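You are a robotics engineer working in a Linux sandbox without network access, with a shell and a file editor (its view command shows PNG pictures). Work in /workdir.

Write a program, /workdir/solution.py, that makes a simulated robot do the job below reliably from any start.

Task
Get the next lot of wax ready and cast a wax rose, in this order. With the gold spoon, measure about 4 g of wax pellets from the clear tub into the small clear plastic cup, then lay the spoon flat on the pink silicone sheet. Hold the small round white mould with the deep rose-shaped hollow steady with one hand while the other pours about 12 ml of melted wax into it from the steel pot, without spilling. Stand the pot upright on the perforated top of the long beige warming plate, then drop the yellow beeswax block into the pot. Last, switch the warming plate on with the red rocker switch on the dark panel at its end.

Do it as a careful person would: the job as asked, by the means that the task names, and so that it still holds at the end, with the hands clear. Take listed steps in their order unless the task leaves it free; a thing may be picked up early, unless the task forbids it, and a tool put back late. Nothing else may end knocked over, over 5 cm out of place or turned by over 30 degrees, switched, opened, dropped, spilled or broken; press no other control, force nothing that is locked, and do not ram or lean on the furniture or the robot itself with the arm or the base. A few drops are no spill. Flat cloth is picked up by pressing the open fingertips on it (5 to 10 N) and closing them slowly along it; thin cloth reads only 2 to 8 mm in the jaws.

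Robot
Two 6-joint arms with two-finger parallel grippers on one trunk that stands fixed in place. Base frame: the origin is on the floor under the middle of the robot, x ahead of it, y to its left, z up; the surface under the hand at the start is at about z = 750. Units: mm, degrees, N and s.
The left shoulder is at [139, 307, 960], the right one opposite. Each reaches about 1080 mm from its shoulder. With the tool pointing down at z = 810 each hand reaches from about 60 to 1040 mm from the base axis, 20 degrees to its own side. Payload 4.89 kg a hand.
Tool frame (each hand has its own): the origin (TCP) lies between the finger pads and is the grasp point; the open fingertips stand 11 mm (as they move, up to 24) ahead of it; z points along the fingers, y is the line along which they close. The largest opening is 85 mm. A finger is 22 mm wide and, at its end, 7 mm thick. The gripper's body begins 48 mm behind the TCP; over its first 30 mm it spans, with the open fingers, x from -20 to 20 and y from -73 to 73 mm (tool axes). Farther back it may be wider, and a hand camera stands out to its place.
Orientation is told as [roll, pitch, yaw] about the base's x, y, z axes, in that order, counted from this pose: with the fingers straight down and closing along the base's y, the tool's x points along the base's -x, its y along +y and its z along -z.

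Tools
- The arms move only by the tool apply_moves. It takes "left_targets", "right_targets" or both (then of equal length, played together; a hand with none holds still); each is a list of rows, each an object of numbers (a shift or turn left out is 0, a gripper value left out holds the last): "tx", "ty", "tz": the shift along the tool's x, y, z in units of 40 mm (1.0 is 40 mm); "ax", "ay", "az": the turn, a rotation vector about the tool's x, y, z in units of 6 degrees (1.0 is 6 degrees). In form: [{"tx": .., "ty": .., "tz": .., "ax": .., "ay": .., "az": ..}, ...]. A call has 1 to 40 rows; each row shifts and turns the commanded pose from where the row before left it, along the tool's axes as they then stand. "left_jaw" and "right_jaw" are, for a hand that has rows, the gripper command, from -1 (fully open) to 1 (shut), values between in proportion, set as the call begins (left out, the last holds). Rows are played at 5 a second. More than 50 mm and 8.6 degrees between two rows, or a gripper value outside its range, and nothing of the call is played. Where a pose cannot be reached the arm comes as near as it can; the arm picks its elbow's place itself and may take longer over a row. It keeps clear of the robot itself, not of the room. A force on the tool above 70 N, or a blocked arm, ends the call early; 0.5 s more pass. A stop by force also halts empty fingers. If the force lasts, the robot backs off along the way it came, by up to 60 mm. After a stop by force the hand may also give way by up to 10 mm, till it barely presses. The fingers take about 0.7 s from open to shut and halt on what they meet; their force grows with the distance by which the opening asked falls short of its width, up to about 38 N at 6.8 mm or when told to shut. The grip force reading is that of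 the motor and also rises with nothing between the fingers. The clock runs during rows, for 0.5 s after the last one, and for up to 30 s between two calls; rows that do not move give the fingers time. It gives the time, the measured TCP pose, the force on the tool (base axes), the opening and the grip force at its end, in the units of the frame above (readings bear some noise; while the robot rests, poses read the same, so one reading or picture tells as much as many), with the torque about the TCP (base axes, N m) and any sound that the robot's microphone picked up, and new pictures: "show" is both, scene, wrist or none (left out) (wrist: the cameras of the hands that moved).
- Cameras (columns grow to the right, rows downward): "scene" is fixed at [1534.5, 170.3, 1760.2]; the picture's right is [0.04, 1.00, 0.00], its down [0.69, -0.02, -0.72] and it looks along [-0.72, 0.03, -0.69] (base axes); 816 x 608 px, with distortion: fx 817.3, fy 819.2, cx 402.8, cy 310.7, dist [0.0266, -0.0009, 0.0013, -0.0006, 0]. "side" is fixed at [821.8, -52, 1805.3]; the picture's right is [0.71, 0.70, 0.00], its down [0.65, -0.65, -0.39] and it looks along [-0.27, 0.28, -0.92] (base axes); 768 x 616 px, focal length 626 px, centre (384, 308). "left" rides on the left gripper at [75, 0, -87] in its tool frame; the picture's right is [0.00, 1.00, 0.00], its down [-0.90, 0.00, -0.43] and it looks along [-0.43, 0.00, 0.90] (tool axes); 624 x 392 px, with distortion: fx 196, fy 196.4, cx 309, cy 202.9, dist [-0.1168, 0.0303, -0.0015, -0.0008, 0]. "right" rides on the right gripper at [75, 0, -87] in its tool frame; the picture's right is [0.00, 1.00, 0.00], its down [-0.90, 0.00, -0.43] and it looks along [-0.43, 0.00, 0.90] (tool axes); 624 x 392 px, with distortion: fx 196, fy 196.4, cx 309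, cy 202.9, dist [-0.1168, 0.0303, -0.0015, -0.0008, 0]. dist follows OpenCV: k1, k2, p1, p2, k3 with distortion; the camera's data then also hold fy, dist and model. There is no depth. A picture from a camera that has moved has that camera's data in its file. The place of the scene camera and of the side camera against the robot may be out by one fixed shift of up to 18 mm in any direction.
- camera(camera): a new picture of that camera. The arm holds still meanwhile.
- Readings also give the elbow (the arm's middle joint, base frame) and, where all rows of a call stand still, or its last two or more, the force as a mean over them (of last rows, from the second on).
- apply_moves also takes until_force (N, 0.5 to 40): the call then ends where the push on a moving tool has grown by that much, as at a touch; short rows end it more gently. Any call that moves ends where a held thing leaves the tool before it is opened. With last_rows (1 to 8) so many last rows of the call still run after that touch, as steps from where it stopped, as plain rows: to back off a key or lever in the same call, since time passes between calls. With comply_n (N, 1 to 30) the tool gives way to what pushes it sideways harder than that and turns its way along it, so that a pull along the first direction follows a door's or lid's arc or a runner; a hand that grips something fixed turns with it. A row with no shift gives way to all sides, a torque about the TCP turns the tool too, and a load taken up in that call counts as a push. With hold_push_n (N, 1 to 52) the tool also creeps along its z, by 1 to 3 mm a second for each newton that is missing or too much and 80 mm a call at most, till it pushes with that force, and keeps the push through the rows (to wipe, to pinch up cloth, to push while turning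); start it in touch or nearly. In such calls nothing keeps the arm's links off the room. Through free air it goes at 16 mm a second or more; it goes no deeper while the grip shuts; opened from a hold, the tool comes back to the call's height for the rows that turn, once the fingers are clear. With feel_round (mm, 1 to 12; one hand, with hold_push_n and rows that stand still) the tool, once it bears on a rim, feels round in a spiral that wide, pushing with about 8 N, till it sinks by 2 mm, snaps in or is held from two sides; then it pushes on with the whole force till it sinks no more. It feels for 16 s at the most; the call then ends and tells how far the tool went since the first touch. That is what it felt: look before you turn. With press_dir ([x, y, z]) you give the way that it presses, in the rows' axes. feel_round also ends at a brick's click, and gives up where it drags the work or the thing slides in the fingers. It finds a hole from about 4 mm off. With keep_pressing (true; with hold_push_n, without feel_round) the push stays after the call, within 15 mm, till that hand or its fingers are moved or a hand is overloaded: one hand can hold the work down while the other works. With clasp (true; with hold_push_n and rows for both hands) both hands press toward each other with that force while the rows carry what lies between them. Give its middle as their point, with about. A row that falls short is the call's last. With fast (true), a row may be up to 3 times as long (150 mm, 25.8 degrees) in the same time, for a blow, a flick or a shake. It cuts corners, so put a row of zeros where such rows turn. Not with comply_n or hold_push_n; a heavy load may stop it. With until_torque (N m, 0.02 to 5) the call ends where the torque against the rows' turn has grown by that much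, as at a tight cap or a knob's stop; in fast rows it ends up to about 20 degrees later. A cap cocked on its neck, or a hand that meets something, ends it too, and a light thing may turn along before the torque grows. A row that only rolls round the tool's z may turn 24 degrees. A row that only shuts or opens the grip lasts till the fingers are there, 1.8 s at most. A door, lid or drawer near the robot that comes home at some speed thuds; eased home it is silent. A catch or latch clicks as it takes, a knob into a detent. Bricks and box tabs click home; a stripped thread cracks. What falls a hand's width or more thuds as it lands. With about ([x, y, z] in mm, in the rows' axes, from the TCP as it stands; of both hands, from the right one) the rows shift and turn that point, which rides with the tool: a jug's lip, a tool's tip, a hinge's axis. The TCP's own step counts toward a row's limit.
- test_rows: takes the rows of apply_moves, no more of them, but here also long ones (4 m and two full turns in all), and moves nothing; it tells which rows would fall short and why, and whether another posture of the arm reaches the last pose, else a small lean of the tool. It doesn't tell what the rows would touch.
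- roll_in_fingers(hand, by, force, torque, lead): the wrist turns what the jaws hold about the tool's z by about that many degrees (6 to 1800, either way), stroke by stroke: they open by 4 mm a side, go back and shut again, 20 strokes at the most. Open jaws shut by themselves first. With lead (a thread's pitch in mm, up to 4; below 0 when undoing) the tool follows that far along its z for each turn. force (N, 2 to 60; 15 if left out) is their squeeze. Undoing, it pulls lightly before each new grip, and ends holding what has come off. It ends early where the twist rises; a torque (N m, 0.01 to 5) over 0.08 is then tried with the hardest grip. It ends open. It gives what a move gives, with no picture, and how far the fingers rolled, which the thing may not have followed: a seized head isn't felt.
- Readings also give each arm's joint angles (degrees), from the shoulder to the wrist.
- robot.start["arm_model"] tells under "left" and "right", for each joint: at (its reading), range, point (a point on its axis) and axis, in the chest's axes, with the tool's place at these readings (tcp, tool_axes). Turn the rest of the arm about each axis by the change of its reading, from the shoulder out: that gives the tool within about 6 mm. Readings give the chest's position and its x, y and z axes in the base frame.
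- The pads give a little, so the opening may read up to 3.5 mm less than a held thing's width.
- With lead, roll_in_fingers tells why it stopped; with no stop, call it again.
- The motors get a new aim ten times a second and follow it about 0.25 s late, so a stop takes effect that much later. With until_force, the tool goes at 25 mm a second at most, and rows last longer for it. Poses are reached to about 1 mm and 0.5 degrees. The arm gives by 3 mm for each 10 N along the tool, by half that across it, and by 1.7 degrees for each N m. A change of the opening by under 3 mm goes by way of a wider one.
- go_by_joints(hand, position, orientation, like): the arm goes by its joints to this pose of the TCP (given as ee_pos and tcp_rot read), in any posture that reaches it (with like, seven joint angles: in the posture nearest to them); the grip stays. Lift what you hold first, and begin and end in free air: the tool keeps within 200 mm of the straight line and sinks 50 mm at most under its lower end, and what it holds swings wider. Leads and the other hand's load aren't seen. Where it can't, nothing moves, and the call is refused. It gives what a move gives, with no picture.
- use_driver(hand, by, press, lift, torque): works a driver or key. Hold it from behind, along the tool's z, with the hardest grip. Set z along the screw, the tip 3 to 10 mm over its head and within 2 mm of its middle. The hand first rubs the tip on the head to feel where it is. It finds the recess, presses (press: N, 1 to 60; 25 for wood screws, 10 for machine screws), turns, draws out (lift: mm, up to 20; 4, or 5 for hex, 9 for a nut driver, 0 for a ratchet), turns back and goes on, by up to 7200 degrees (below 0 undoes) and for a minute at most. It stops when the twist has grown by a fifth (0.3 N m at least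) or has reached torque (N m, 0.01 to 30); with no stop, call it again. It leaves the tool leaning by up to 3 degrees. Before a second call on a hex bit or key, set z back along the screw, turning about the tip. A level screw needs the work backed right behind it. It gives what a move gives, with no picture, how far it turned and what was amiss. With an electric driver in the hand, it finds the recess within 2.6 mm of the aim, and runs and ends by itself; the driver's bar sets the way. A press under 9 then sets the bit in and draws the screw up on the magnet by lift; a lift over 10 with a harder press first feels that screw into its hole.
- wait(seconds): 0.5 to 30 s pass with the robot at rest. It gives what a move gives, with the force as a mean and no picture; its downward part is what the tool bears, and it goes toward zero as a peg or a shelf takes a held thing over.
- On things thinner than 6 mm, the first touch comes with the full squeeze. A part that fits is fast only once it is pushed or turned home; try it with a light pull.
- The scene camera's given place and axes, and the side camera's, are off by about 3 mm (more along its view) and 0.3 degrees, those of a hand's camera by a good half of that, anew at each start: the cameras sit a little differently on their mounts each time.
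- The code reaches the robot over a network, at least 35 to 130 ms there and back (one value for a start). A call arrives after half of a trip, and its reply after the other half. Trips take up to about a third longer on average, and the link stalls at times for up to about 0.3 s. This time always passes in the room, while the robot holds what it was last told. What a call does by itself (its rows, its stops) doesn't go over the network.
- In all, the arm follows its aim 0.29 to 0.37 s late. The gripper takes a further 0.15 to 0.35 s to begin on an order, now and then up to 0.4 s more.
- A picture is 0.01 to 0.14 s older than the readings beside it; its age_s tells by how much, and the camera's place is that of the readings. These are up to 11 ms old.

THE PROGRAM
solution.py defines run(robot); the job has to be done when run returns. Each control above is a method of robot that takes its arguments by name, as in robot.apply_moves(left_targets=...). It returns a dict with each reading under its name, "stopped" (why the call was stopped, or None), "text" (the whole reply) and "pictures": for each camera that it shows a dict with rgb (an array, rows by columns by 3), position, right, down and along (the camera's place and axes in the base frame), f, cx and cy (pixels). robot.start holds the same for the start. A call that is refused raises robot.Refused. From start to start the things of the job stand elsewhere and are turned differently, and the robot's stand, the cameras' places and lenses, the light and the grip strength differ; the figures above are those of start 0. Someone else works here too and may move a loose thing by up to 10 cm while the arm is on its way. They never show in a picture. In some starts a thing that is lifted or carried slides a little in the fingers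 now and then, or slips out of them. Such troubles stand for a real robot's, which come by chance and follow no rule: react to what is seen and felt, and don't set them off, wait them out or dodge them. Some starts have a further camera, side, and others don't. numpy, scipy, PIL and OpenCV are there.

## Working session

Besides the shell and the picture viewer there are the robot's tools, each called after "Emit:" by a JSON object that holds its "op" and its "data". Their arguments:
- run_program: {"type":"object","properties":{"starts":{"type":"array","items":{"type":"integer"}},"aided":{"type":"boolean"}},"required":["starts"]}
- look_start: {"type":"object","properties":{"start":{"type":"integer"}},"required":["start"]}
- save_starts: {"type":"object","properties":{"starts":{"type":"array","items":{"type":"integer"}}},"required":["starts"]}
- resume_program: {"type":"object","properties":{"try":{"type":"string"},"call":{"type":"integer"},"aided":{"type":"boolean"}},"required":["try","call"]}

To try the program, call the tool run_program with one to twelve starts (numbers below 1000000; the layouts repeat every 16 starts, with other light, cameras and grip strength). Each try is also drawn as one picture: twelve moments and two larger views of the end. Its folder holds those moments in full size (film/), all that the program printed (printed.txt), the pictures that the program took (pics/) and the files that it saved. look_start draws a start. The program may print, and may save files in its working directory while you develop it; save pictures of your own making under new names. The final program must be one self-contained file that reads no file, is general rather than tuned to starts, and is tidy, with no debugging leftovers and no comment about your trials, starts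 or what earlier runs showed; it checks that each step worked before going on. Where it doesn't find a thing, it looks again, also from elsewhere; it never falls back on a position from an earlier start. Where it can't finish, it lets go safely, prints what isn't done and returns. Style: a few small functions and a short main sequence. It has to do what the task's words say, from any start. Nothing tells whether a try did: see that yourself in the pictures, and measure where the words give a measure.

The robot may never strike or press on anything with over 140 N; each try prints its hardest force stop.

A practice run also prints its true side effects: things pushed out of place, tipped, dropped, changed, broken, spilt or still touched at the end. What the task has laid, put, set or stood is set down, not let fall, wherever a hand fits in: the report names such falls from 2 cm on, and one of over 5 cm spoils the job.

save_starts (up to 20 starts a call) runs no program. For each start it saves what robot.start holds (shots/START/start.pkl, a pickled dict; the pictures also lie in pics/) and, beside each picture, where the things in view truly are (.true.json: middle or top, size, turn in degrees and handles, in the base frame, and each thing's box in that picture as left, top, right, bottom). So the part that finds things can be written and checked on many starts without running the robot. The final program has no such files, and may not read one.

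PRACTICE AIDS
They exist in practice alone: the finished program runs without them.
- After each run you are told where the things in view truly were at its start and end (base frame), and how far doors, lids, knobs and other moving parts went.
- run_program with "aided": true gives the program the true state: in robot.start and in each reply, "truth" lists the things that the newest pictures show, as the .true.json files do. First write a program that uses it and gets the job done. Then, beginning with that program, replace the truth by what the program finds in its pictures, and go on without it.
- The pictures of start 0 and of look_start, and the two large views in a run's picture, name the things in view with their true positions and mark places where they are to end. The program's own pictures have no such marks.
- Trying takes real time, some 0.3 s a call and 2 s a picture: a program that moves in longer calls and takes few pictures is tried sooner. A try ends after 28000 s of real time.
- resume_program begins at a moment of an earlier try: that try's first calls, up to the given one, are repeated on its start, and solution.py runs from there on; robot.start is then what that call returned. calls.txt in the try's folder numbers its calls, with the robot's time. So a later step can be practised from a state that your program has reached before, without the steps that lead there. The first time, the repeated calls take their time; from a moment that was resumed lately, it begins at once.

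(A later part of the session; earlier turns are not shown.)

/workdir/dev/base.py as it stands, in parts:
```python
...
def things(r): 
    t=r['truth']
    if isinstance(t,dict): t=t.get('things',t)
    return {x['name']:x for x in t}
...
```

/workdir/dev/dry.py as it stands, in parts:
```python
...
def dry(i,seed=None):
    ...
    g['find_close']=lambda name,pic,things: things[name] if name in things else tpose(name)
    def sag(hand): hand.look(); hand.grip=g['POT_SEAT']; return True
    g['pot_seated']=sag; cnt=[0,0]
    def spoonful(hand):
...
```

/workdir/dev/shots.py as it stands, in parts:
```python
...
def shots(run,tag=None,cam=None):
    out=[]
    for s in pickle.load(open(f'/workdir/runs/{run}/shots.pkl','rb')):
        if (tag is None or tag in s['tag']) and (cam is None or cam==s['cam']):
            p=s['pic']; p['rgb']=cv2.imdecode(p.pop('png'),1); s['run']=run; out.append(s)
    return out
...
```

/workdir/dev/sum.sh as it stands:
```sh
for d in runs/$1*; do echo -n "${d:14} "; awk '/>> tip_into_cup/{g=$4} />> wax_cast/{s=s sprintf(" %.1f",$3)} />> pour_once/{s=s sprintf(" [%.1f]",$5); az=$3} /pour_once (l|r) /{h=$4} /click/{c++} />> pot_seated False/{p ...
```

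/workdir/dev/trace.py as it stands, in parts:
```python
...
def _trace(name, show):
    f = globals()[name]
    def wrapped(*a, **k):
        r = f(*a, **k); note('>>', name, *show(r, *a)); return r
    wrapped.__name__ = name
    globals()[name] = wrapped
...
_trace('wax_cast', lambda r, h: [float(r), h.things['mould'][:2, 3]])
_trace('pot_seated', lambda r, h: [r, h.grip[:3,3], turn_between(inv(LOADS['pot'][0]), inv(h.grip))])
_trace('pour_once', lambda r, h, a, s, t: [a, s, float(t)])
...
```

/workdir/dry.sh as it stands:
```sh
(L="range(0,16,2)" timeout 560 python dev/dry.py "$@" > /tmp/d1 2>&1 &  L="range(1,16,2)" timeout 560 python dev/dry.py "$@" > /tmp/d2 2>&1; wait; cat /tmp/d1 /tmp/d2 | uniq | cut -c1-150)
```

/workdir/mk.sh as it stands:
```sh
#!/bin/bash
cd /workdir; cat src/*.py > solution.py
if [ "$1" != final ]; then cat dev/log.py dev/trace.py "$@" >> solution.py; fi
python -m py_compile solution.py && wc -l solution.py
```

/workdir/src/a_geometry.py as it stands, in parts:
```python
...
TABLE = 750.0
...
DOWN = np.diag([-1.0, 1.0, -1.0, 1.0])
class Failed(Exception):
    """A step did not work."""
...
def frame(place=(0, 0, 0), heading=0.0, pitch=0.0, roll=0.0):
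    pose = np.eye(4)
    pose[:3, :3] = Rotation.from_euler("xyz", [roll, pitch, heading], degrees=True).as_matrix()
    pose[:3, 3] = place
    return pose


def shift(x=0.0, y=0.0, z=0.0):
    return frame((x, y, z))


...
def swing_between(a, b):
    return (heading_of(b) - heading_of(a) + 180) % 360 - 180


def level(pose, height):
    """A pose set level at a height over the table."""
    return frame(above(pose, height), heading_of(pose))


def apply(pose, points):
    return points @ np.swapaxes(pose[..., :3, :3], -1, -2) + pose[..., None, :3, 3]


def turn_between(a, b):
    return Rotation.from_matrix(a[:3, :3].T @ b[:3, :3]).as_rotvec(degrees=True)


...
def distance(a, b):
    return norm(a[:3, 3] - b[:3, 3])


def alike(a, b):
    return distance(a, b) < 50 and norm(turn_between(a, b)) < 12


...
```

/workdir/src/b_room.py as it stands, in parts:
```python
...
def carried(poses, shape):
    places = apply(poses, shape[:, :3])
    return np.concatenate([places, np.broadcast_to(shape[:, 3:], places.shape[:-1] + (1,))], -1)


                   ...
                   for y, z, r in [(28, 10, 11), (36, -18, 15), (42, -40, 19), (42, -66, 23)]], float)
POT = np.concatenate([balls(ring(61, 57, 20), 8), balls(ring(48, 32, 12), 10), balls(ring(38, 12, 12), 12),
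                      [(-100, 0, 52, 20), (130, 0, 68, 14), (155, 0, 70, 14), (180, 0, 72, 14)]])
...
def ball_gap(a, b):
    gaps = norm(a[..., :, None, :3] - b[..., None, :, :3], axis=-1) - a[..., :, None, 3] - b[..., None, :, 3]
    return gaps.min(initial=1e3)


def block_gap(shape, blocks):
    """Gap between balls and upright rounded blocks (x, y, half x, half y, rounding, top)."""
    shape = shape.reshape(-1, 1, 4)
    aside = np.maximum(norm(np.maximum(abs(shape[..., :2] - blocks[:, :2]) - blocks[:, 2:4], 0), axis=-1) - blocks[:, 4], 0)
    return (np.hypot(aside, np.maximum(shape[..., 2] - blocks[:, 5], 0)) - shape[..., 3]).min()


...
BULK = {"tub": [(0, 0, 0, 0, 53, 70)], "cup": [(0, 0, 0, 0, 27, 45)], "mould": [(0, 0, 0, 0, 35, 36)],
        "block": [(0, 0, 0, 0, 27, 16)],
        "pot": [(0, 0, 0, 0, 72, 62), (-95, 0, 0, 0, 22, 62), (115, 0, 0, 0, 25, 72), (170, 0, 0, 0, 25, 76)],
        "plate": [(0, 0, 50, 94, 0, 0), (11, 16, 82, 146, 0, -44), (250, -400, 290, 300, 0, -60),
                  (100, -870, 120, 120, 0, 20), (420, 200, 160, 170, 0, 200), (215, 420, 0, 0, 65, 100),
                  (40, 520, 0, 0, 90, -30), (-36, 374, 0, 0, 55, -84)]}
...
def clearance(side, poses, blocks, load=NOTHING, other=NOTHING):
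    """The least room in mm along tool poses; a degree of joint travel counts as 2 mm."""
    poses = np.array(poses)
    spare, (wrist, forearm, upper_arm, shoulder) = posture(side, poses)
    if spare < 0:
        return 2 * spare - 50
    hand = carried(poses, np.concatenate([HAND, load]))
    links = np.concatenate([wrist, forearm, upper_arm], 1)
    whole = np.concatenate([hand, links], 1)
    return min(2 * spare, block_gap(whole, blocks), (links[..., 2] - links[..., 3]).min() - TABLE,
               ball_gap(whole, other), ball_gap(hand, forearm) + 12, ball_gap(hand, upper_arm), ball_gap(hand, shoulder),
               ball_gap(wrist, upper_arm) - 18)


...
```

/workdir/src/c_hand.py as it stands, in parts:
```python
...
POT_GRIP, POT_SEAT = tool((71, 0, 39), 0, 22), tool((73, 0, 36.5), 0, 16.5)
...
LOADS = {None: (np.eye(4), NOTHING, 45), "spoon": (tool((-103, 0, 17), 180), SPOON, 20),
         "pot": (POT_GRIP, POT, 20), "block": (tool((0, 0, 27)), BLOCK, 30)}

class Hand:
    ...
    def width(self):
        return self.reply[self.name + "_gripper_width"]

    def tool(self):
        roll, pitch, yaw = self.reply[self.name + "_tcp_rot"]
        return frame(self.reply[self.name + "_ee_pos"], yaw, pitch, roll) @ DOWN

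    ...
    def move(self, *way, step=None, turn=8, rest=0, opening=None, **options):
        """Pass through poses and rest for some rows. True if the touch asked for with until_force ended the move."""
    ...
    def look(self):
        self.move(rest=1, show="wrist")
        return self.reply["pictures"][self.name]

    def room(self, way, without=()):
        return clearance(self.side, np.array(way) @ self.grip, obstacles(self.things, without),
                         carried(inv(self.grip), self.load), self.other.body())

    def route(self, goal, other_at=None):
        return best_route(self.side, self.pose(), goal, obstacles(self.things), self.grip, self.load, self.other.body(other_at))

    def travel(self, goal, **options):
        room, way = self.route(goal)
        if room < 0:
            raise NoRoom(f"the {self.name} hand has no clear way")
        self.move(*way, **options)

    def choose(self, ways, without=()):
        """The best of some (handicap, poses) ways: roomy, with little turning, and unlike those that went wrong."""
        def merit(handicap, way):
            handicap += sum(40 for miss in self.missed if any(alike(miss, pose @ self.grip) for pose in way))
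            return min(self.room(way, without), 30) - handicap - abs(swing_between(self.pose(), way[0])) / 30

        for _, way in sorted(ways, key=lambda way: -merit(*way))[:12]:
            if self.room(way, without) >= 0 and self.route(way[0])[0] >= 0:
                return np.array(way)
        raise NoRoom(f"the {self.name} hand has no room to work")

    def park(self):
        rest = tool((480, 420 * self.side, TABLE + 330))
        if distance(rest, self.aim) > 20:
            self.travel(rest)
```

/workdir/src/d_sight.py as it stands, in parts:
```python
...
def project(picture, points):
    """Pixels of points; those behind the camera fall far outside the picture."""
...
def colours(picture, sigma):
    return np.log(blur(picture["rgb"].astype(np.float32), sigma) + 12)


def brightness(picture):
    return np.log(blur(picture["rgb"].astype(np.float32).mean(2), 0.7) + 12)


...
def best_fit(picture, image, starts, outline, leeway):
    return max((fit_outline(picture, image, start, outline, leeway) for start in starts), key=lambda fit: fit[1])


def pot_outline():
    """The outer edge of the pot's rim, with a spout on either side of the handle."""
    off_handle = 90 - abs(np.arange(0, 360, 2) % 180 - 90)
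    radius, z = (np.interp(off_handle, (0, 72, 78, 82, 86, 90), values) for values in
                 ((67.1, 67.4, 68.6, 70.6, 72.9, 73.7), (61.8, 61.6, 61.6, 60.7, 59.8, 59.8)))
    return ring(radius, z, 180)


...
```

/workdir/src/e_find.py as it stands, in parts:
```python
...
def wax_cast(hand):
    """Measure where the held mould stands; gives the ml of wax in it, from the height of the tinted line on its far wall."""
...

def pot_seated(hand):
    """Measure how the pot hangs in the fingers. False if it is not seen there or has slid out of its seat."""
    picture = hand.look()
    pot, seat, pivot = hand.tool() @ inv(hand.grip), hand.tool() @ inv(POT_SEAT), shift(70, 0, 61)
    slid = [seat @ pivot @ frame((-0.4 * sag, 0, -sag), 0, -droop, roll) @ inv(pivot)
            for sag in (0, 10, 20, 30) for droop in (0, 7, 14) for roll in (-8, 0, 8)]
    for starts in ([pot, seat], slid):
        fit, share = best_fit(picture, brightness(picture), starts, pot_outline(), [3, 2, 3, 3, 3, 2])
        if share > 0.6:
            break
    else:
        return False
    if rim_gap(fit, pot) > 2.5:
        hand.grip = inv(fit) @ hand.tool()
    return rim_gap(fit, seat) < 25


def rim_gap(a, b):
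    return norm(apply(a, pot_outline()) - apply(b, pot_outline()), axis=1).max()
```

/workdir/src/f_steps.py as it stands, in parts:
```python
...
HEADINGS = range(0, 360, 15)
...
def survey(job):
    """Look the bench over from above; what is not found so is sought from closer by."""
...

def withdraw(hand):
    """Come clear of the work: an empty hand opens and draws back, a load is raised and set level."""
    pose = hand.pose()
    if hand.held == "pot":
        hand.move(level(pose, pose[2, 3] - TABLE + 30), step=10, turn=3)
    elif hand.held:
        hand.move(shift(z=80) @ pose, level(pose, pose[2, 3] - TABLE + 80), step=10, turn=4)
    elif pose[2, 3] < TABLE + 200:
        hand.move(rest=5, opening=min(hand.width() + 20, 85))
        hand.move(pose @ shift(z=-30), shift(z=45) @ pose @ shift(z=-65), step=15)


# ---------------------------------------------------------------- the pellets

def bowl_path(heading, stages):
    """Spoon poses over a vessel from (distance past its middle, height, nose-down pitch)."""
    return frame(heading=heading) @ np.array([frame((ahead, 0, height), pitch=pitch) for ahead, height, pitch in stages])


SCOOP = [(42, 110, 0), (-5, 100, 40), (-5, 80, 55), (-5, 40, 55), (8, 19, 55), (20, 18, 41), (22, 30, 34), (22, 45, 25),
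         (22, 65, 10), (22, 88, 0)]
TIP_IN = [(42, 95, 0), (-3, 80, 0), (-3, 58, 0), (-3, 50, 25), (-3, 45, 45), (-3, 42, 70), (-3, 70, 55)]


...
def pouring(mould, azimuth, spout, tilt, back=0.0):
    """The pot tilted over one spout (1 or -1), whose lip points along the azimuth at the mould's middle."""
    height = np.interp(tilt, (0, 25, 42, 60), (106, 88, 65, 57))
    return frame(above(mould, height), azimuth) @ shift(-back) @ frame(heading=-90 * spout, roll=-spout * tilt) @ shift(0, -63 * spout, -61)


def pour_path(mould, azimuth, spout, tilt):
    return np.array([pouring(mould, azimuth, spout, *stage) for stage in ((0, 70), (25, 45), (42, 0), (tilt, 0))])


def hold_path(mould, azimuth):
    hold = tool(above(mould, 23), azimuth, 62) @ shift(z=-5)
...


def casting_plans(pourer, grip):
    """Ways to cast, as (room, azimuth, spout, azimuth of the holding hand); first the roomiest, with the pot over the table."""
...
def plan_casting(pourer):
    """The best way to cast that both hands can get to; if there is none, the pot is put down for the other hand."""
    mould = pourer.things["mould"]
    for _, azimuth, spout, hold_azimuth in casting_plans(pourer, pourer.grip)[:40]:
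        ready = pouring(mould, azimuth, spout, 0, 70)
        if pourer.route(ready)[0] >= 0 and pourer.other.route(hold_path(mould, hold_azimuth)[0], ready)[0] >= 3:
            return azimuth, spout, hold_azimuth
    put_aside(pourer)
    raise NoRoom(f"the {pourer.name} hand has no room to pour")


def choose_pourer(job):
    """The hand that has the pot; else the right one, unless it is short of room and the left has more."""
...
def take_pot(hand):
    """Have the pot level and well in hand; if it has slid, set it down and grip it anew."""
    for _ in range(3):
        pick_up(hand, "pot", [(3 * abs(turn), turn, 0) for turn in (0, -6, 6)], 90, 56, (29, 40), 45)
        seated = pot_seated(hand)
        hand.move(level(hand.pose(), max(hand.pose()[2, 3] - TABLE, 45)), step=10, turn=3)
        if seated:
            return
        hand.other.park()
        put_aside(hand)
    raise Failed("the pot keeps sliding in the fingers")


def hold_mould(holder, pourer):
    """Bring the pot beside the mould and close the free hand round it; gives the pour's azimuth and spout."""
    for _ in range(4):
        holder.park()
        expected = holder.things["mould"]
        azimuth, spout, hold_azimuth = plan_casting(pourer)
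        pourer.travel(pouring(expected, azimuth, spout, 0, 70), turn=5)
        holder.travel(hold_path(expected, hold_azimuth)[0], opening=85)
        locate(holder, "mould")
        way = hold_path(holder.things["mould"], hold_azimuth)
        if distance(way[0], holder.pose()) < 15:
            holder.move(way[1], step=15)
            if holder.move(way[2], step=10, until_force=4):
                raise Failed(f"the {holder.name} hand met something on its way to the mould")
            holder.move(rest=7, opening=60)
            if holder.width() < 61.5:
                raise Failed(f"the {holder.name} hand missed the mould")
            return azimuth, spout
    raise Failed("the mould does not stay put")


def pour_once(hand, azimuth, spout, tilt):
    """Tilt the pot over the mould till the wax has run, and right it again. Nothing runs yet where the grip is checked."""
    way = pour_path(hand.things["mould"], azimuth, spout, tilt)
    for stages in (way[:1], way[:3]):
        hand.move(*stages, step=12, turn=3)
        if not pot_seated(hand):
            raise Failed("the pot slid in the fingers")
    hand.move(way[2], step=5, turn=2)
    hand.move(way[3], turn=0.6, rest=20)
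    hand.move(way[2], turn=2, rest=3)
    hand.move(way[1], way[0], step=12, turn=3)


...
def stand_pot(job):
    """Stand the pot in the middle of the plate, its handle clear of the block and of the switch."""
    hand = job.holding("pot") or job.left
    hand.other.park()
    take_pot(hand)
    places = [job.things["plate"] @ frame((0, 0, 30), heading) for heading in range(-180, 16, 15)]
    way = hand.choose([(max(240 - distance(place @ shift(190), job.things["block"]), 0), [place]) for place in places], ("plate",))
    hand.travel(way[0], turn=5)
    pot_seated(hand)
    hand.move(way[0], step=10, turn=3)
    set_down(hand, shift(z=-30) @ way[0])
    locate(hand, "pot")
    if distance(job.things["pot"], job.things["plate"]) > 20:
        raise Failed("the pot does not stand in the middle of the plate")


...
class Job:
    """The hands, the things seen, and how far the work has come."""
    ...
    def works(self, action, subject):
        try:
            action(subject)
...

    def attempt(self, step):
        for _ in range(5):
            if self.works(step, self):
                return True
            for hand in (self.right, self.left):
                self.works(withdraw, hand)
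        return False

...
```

```bash
cd /workdir; python - <<'E'
def sub(f,a,b):
    s=open(f).read(); assert s.count(a)==1,(f,a,s.count(a)); open(f,'w').write(s.replace(a,b))
sub('src/b_room.py','''POT = np.concatenate(''','''KNUCKLES = np.array([(0, -42, -66, 33), (0, 42, -66, 33)], float)
POT = np.concatenate(''')
sub('src/b_room.py','''    whole = np.concatenate([hand, links], 1)
    return min(2 * spare, block_gap(whole, blocks), (links[..., 2] - links[..., 3]).min() - TABLE,
               ball_gap(whole, other), ball_gap(hand, forearm) + 12, ball_gap(hand, upper_arm), ball_gap(hand, shoulder),
               ball_gap(wrist, upper_arm) - 18)''','''    return min(2 * spare, block_gap(hand, blocks), block_gap(links, blocks), (links[..., 2] - links[..., 3]).min() - TABLE,
               ball_gap(hand, other), ball_gap(links, other) - 10, ball_gap(hand, forearm) + 12,
               ball_gap(carried(poses, KNUCKLES), forearm), ball_gap(hand, upper_arm), ball_gap(hand, shoulder),
               ball_gap(wrist, upper_arm) - 18)''')
sub('src/c_hand.py','''    def choose(self, ways, without=()):
        """The best of some (handicap, poses) ways: roomy, with little turning, and unlike those that went wrong."""
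        def merit(handicap, way):
            handicap += sum(40 for miss in self.missed if any(alike(miss, pose @ self.grip) for pose in way))
            return min(self.room(way, without), 30) - handicap - abs(swing_between(self.pose(), way[0])) / 30
''','''    def mishaps(self, way):
        """How often the hand has been stopped at poses like these."""
        return sum(any(alike(miss, pose @ self.grip) for pose in way) for miss in self.missed)

    def choose(self, ways, without=()):
        """The best of some (handicap, poses) ways: roomy, with little turning, and unlike those that went wrong."""
        def merit(handicap, way):
            return min(self.room(way, without), 30) - handicap - 40 * self.mishaps(way) - abs(swing_between(self.pose(), way[0])) / 30
''')
s=open('src/e_find.py').read(); a=s.index('def pot_seated'); b=s.index('def rim_gap')
s=s[:a]+'''def pot_in_hand(hand):
    """The tool's pose in the frame of the held pot, from its rim; as it was if that is dim, None if it is not seen."""
    picture = hand.look()
    seat, pivot = hand.tool() @ inv(POT_SEAT), shift(70, 0, 61)
    slid = [seat @ pivot @ frame((-0.4 * sag, aside, -sag), 0, -droop, roll) @ inv(pivot) for sag in (0, 6, 14, 24)
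            for droop in (0, 7, 14) for aside, roll in ((0, 0), (-5, 0), (5, 0), (0, -8), (0, 8))]
    for starts in ([hand.tool() @ inv(hand.grip)], slid):
        fit, share = best_fit(picture, brightness(picture), starts, pot_outline(), [3, 2, 3, 3, 3, 2])
        if share > 0.72:
            return inv(fit) @ hand.tool()
    return hand.grip if share > 0.5 else None


def rim_gap(grip, other):
    """How far the pot's rim lies apart in two grips."""
    if grip is None:
        return np.inf
    return norm(apply(inv(grip), pot_outline()) - apply(inv(other), pot_outline()), axis=1).max()
'''
open('src/e_find.py','w').write(s)
f='src/f_steps.py'
s=open(f).read(); a=s.index('def withdraw'); b=s.index('# ---------------------------------------------------------------- the pellets')
s=s[:a]+'''def withdraw(hand):
    """Come clear of the work: an empty hand opens and draws back, a load is raised and set level."""
    pose = hand.pose()
    at_work = pose[2, 3] < TABLE + 70 or hand.room([pose]) < min(hand.room([pose], BULK), 5)
    if hand.held == "pot":
        hand.move(level(pose, pose[2, 3] - TABLE + 30 * at_work), step=10, turn=3)
    elif hand.held:
        hand.move(shift(z=80 * at_work) @ pose, level(pose, pose[2, 3] - TABLE + 80 * at_work), step=10, turn=4)
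    elif at_work:
        hand.move(rest=5, opening=min(hand.width() + 20, 85))
        hand.move(pose @ shift(z=-30), shift(z=45) @ pose @ shift(z=-65), step=15)


def ease_off(hand):
    """Step out of a pose so cramped that no way leads on from it."""
    for _ in range(4):
        if hand.room([hand.pose()]) < 3:
            steps = [frame(hand.pose()[:3, 3] + (x, y, z), turn) @ shift(*-hand.pose()[:3, 3]) @ hand.pose()
                     for z, x, y, turn in itertools.product((25, 0), (0, -25, 25), (0, -25, 25), (0, -10, 10))]
            hand.move(max(steps, key=lambda pose: hand.room([pose])), step=15, turn=5)


'''+s[b:]
open(f,'w').write(s)
sub(f,'''    mould = pourer.things["mould"]
    for _, azimuth, spout, hold_azimuth in casting_plans(pourer, pourer.grip)[:40]:
        ready = pouring(mould, azimuth, spout, 0, 70)
        if pourer.route(ready)[0] >= 0 and pourer.other.route(hold_path(mould, hold_azimuth)[0], ready)[0] >= 3:
            return azimuth, spout, hold_azimuth
''','''    mould, holder = pourer.things["mould"], pourer.other
    for _, azimuth, spout, hold_azimuth in casting_plans(pourer, pourer.grip)[:40]:
        pour, hold = pour_path(mould, azimuth, spout, 57), hold_path(mould, hold_azimuth)
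        if not pourer.mishaps(pour) + holder.mishaps(hold) and pourer.route(pour[0])[0] >= 0 and holder.route(hold[0], pour[0])[0] >= 3:
            return azimuth, spout, hold_azimuth
''')
sub(f,'''        seated = pot_seated(hand)
        hand.move(level(hand.pose(), max(hand.pose()[2, 3] - TABLE, 45)), step=10, turn=3)
        if seated:
            return
''','''        grip = pot_in_hand(hand)
        if grip is not None:
            hand.grip = grip
        hand.move(level(hand.pose(), max(hand.pose()[2, 3] - TABLE, 45)), step=10, turn=3)
        if rim_gap(grip, POT_SEAT) < 25:
            return
''')
sub(f,'''        if not pot_seated(hand):
            raise Failed("the pot slid in the fingers")
    hand.move(way[2], step=5, turn=2)
''','''        if rim_gap(pot_in_hand(hand), hand.grip) > 7:
            raise Failed("the pot slid in the fingers")
''')
sub(f,'''    way = hand.choose([(max(240 - distance(place @ shift(190), job.things["block"]), 0), [place]) for place in places], ("plate",))
    hand.travel(way[0], turn=5)
    pot_seated(hand)
''','''    way = hand.choose([(max(240 - distance(place @ shift(190), job.things["block"]), 0), [place, place @ shift(23, 0, 47)])
                       for place in places], ("plate",))
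    hand.travel(way[0], turn=5)
    take_pot(hand)
''')
sub(f,'''            for hand in (self.right, self.left):
                self.works(withdraw, hand)
''','''            for action, hand in itertools.product((withdraw, ease_off), (self.right, self.left)):
                self.works(action, hand)
''')
sub('src/c_hand.py','"pot": (POT_GRIP, POT, 20)','"pot": (POT_GRIP, POT, 20)')
sub('dev/trace.py',"_trace('pot_seated', lambda r, h: [r, h.grip[:3,3], turn_between(inv(LOADS['pot'][0]), inv(h.grip))])","_trace('pot_in_hand', lambda r, h: ['NONE'] if r is None else ['dim'] if r is h.grip else [float(rim_gap(r,h.grip)), turn_between(inv(POT_SEAT), inv(r))])")
sub('dev/dry.py',"    def sag(hand): hand.look(); hand.grip=g['POT_SEAT']; return True\n    g['pot_seated']=sag","    def sag(hand): hand.look(); return g['POT_SEAT']\n    g['pot_in_hand']=sag")
sub('dev/sum.sh','pot_seated False','pot_in_hand NONE')
E
cat > /tmp/a.py <<'E'
import sys,re; sys.path.insert(0,'/workdir')
from dev.D import *
rows=[]
for d in ['015_start55','015_start56','015_start59','015_start62']:
    S=[s for s in shots(d) if 'wax_cast' in s['tag']]; e=colours(S[0]['pic'],.6)
    ims=[]
    for s in S[-3:]:
        p=s['pic']; m=s['things']['mould']; u,v=project(p,apply(m,np.array([[0,0,30.]])))[0].astype(int)
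        D=(colours(p,.6)-e)[v-50:v+50,u-70:u+70,::-1]; D-=np.median(D[:15].reshape(-1,3),0)
        ims.append(cv2.resize(np.clip(128+D*400,0,255).astype(np.uint8),None,fx=3,fy=3,interpolation=cv2.INTER_CUBIC))
    rows.append(np.hstack(ims))
cv2.imwrite('/tmp/v.png',np.vstack(rows))
E
python /tmp/a.py && ./mk.sh && bash dry.sh
```

```text
1138 solution.py
0 None t 367 cpu 3.2 spare 9 room 30 survey ['right', 40, 1, 85, 33, 22]
2 None t 350 cpu 3.8 spare 10 room 22 drop_block/take_block/pick ['left', 350, -1, 290, 43, 24]
4 None t 394 cpu 5.6 spare 12 room 30 survey ['left', 190, 1, 250, 25, 24]
6 None t 396 cpu 5.4 spare 10 room 19 stand_pot ['right', 20, 1, 65, 63, 21]
8 None t 375 cpu 6.1 spare 6 room 13 stand_pot ['right', 20, 1, 65, 67, 23]
10 None t 368 cpu 5.7 spare 13 room 21 stand_pot ['right', 20, 1, 65, 29, 20]
12 None t 353 cpu 3.8 spare 16 room 30 survey ['right', 20, 1, 65, 41, 23]
14 None t 381 cpu 5.2 spare 8 room 16 stand_pot ['right', 30, 1, 75, 8, 13]
1 None t 373 cpu 3.6 spare 11 room 30 survey ['right', 110, -1, 65, 16, 9]
3 None t 379 cpu 5.7 spare 13 room 30 switch_on/approach ['left', 190, 1, 250, 32, 26]
5 None t 345 cpu 6.0 spare 16 room 19 cast_rose/hold_mould ['left', 320, -1, 275, 32, 23]
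7 None t 402 cpu 5.5 spare 7 room 27 stand_pot ['left', 190, 1, 250, 29, 14]
9 None t 368 cpu 5.6 spare 7 room 30 switch_on/approach ['left', 190, 1, 250, 26, 11]
11 None t 363 cpu 7.2 spare 9 room 19 stand_pot ['right', 50, -1, 20, 18, 12]
13 None t 382 cpu 4.4 spare 12 room 30 survey ['right', 110, -1, 65, 24, 23]
15 None t 361 cpu 4.6 spare 14 room 29 drop_block/approach ['right', 110, -1, 65, 24, 23]
```

View /tmp/v.png

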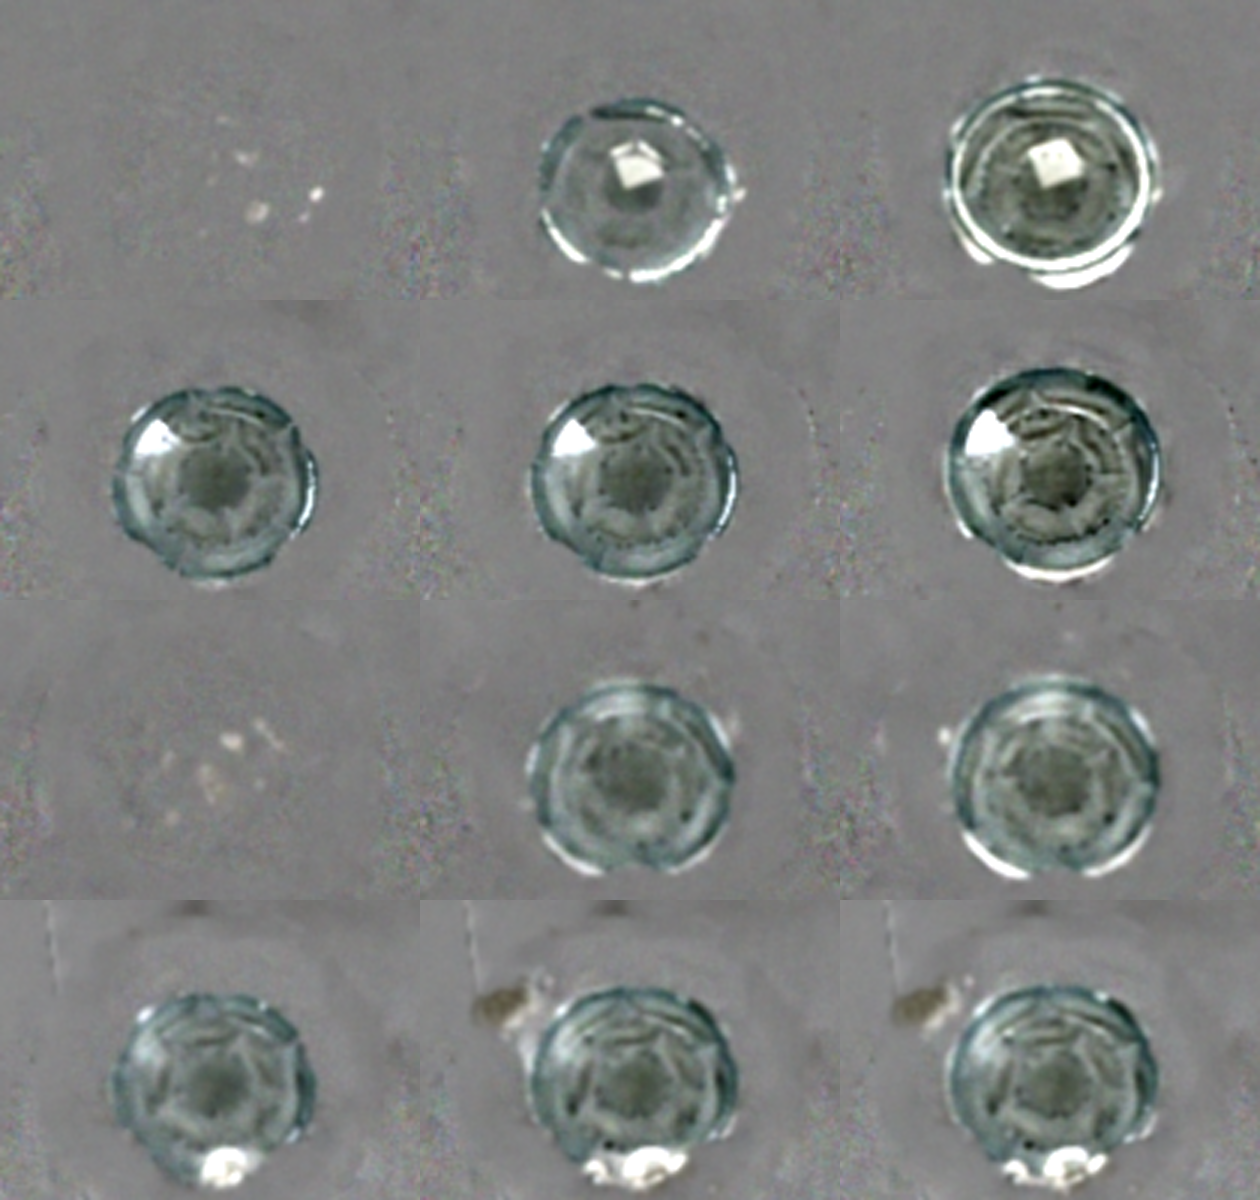

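```bash
cd /workdir; python - <<'E'
def sub(f,a,b):
    s=open(f).read(); assert s.count(a)==1,(f,a,s.count(a)); open(f,'w').write(s.replace(a,b))
f='src/f_steps.py'
sub(f,'''        if rim_gap(pot_in_hand(hand), hand.grip) > 7:
            raise Failed("the pot slid in the fingers")
''','''        check_pot(hand)
''')
sub(f,'''def hold_mould(holder, pourer):''','''def check_pot(hand):
    if rim_gap(pot_in_hand(hand), hand.grip) > 7:
        raise Failed("the pot slid in the fingers")


def hold_mould(holder, pourer):''')
sub(f,'''    take_pot(hand)
    hand.move(way[0], step=10, turn=3)
''','''    check_pot(hand)
''')
E
cat > dev/exp3.py <<'E'

# ======== calibration of the wax level: pour, then tip the mould (or the pot) out
def real_run(robot):
    job = Job(robot); survey(job)
    rng = np.random.default_rng(START); final = rng.uniform(52.2, 54.8)
    def cast(job):
        pourer = choose_pourer(job); holder = pourer.other
        take_pot(pourer); azimuth, spout = hold_mould(holder, pourer); wax_cast(holder)
        for tilt in (final - 1.2, final):
            pour_once(pourer, azimuth, spout, tilt); v = wax_cast(holder)
        print('final', round(final, 1), 'seen', round(v, 1), 'dump', 'mould' if START % 2 else 'pot')
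        if START % 2:
            pourer.move(shift(z=60) @ pourer.pose(), step=10)
            pourer.travel(tool((480, 420 * pourer.side, TABLE + 230)) @ DOWN if 0 else pourer.choose([(0, [frame((480, 450 * pourer.side, TABLE + 200), h)]) for h in HEADINGS])[0], turn=5)
            top = shift(z=90) @ holder.pose(); holder.move(top, step=10)
            s = max((1, -1), key=lambda s: holder.room([top @ frame(heading=s * a) for a in range(0, 171, 10)], ('mould',)))
            holder.move(top @ frame(heading=s * 80), top @ frame(heading=s * 160), turn=5, rest=30)
        else:
            withdraw(holder); holder.park()
            ways = [(0, [frame((x, y, TABLE + 150), h, 0, s * a) for a in (0, 30, 60, 90, 115)]) for x in (450, 550) for y in (-300, 0, 150, 300) for h in range(0, 360, 30) for s in (1, -1) if norm(job.things['mould'][:2, 3] - (x, y)) > 200 and all(norm(job.things[k][:2, 3] - (x, y)) > 130 for k in ('cup', 'tub'))]
            way = pourer.choose(ways); pourer.travel(way[0], turn=5); pourer.move(*way[1:], turn=3, rest=30)
    job.attempt(cast)
E
./mk.sh dev/exp3.py
```

```text
1163 solution.py
```

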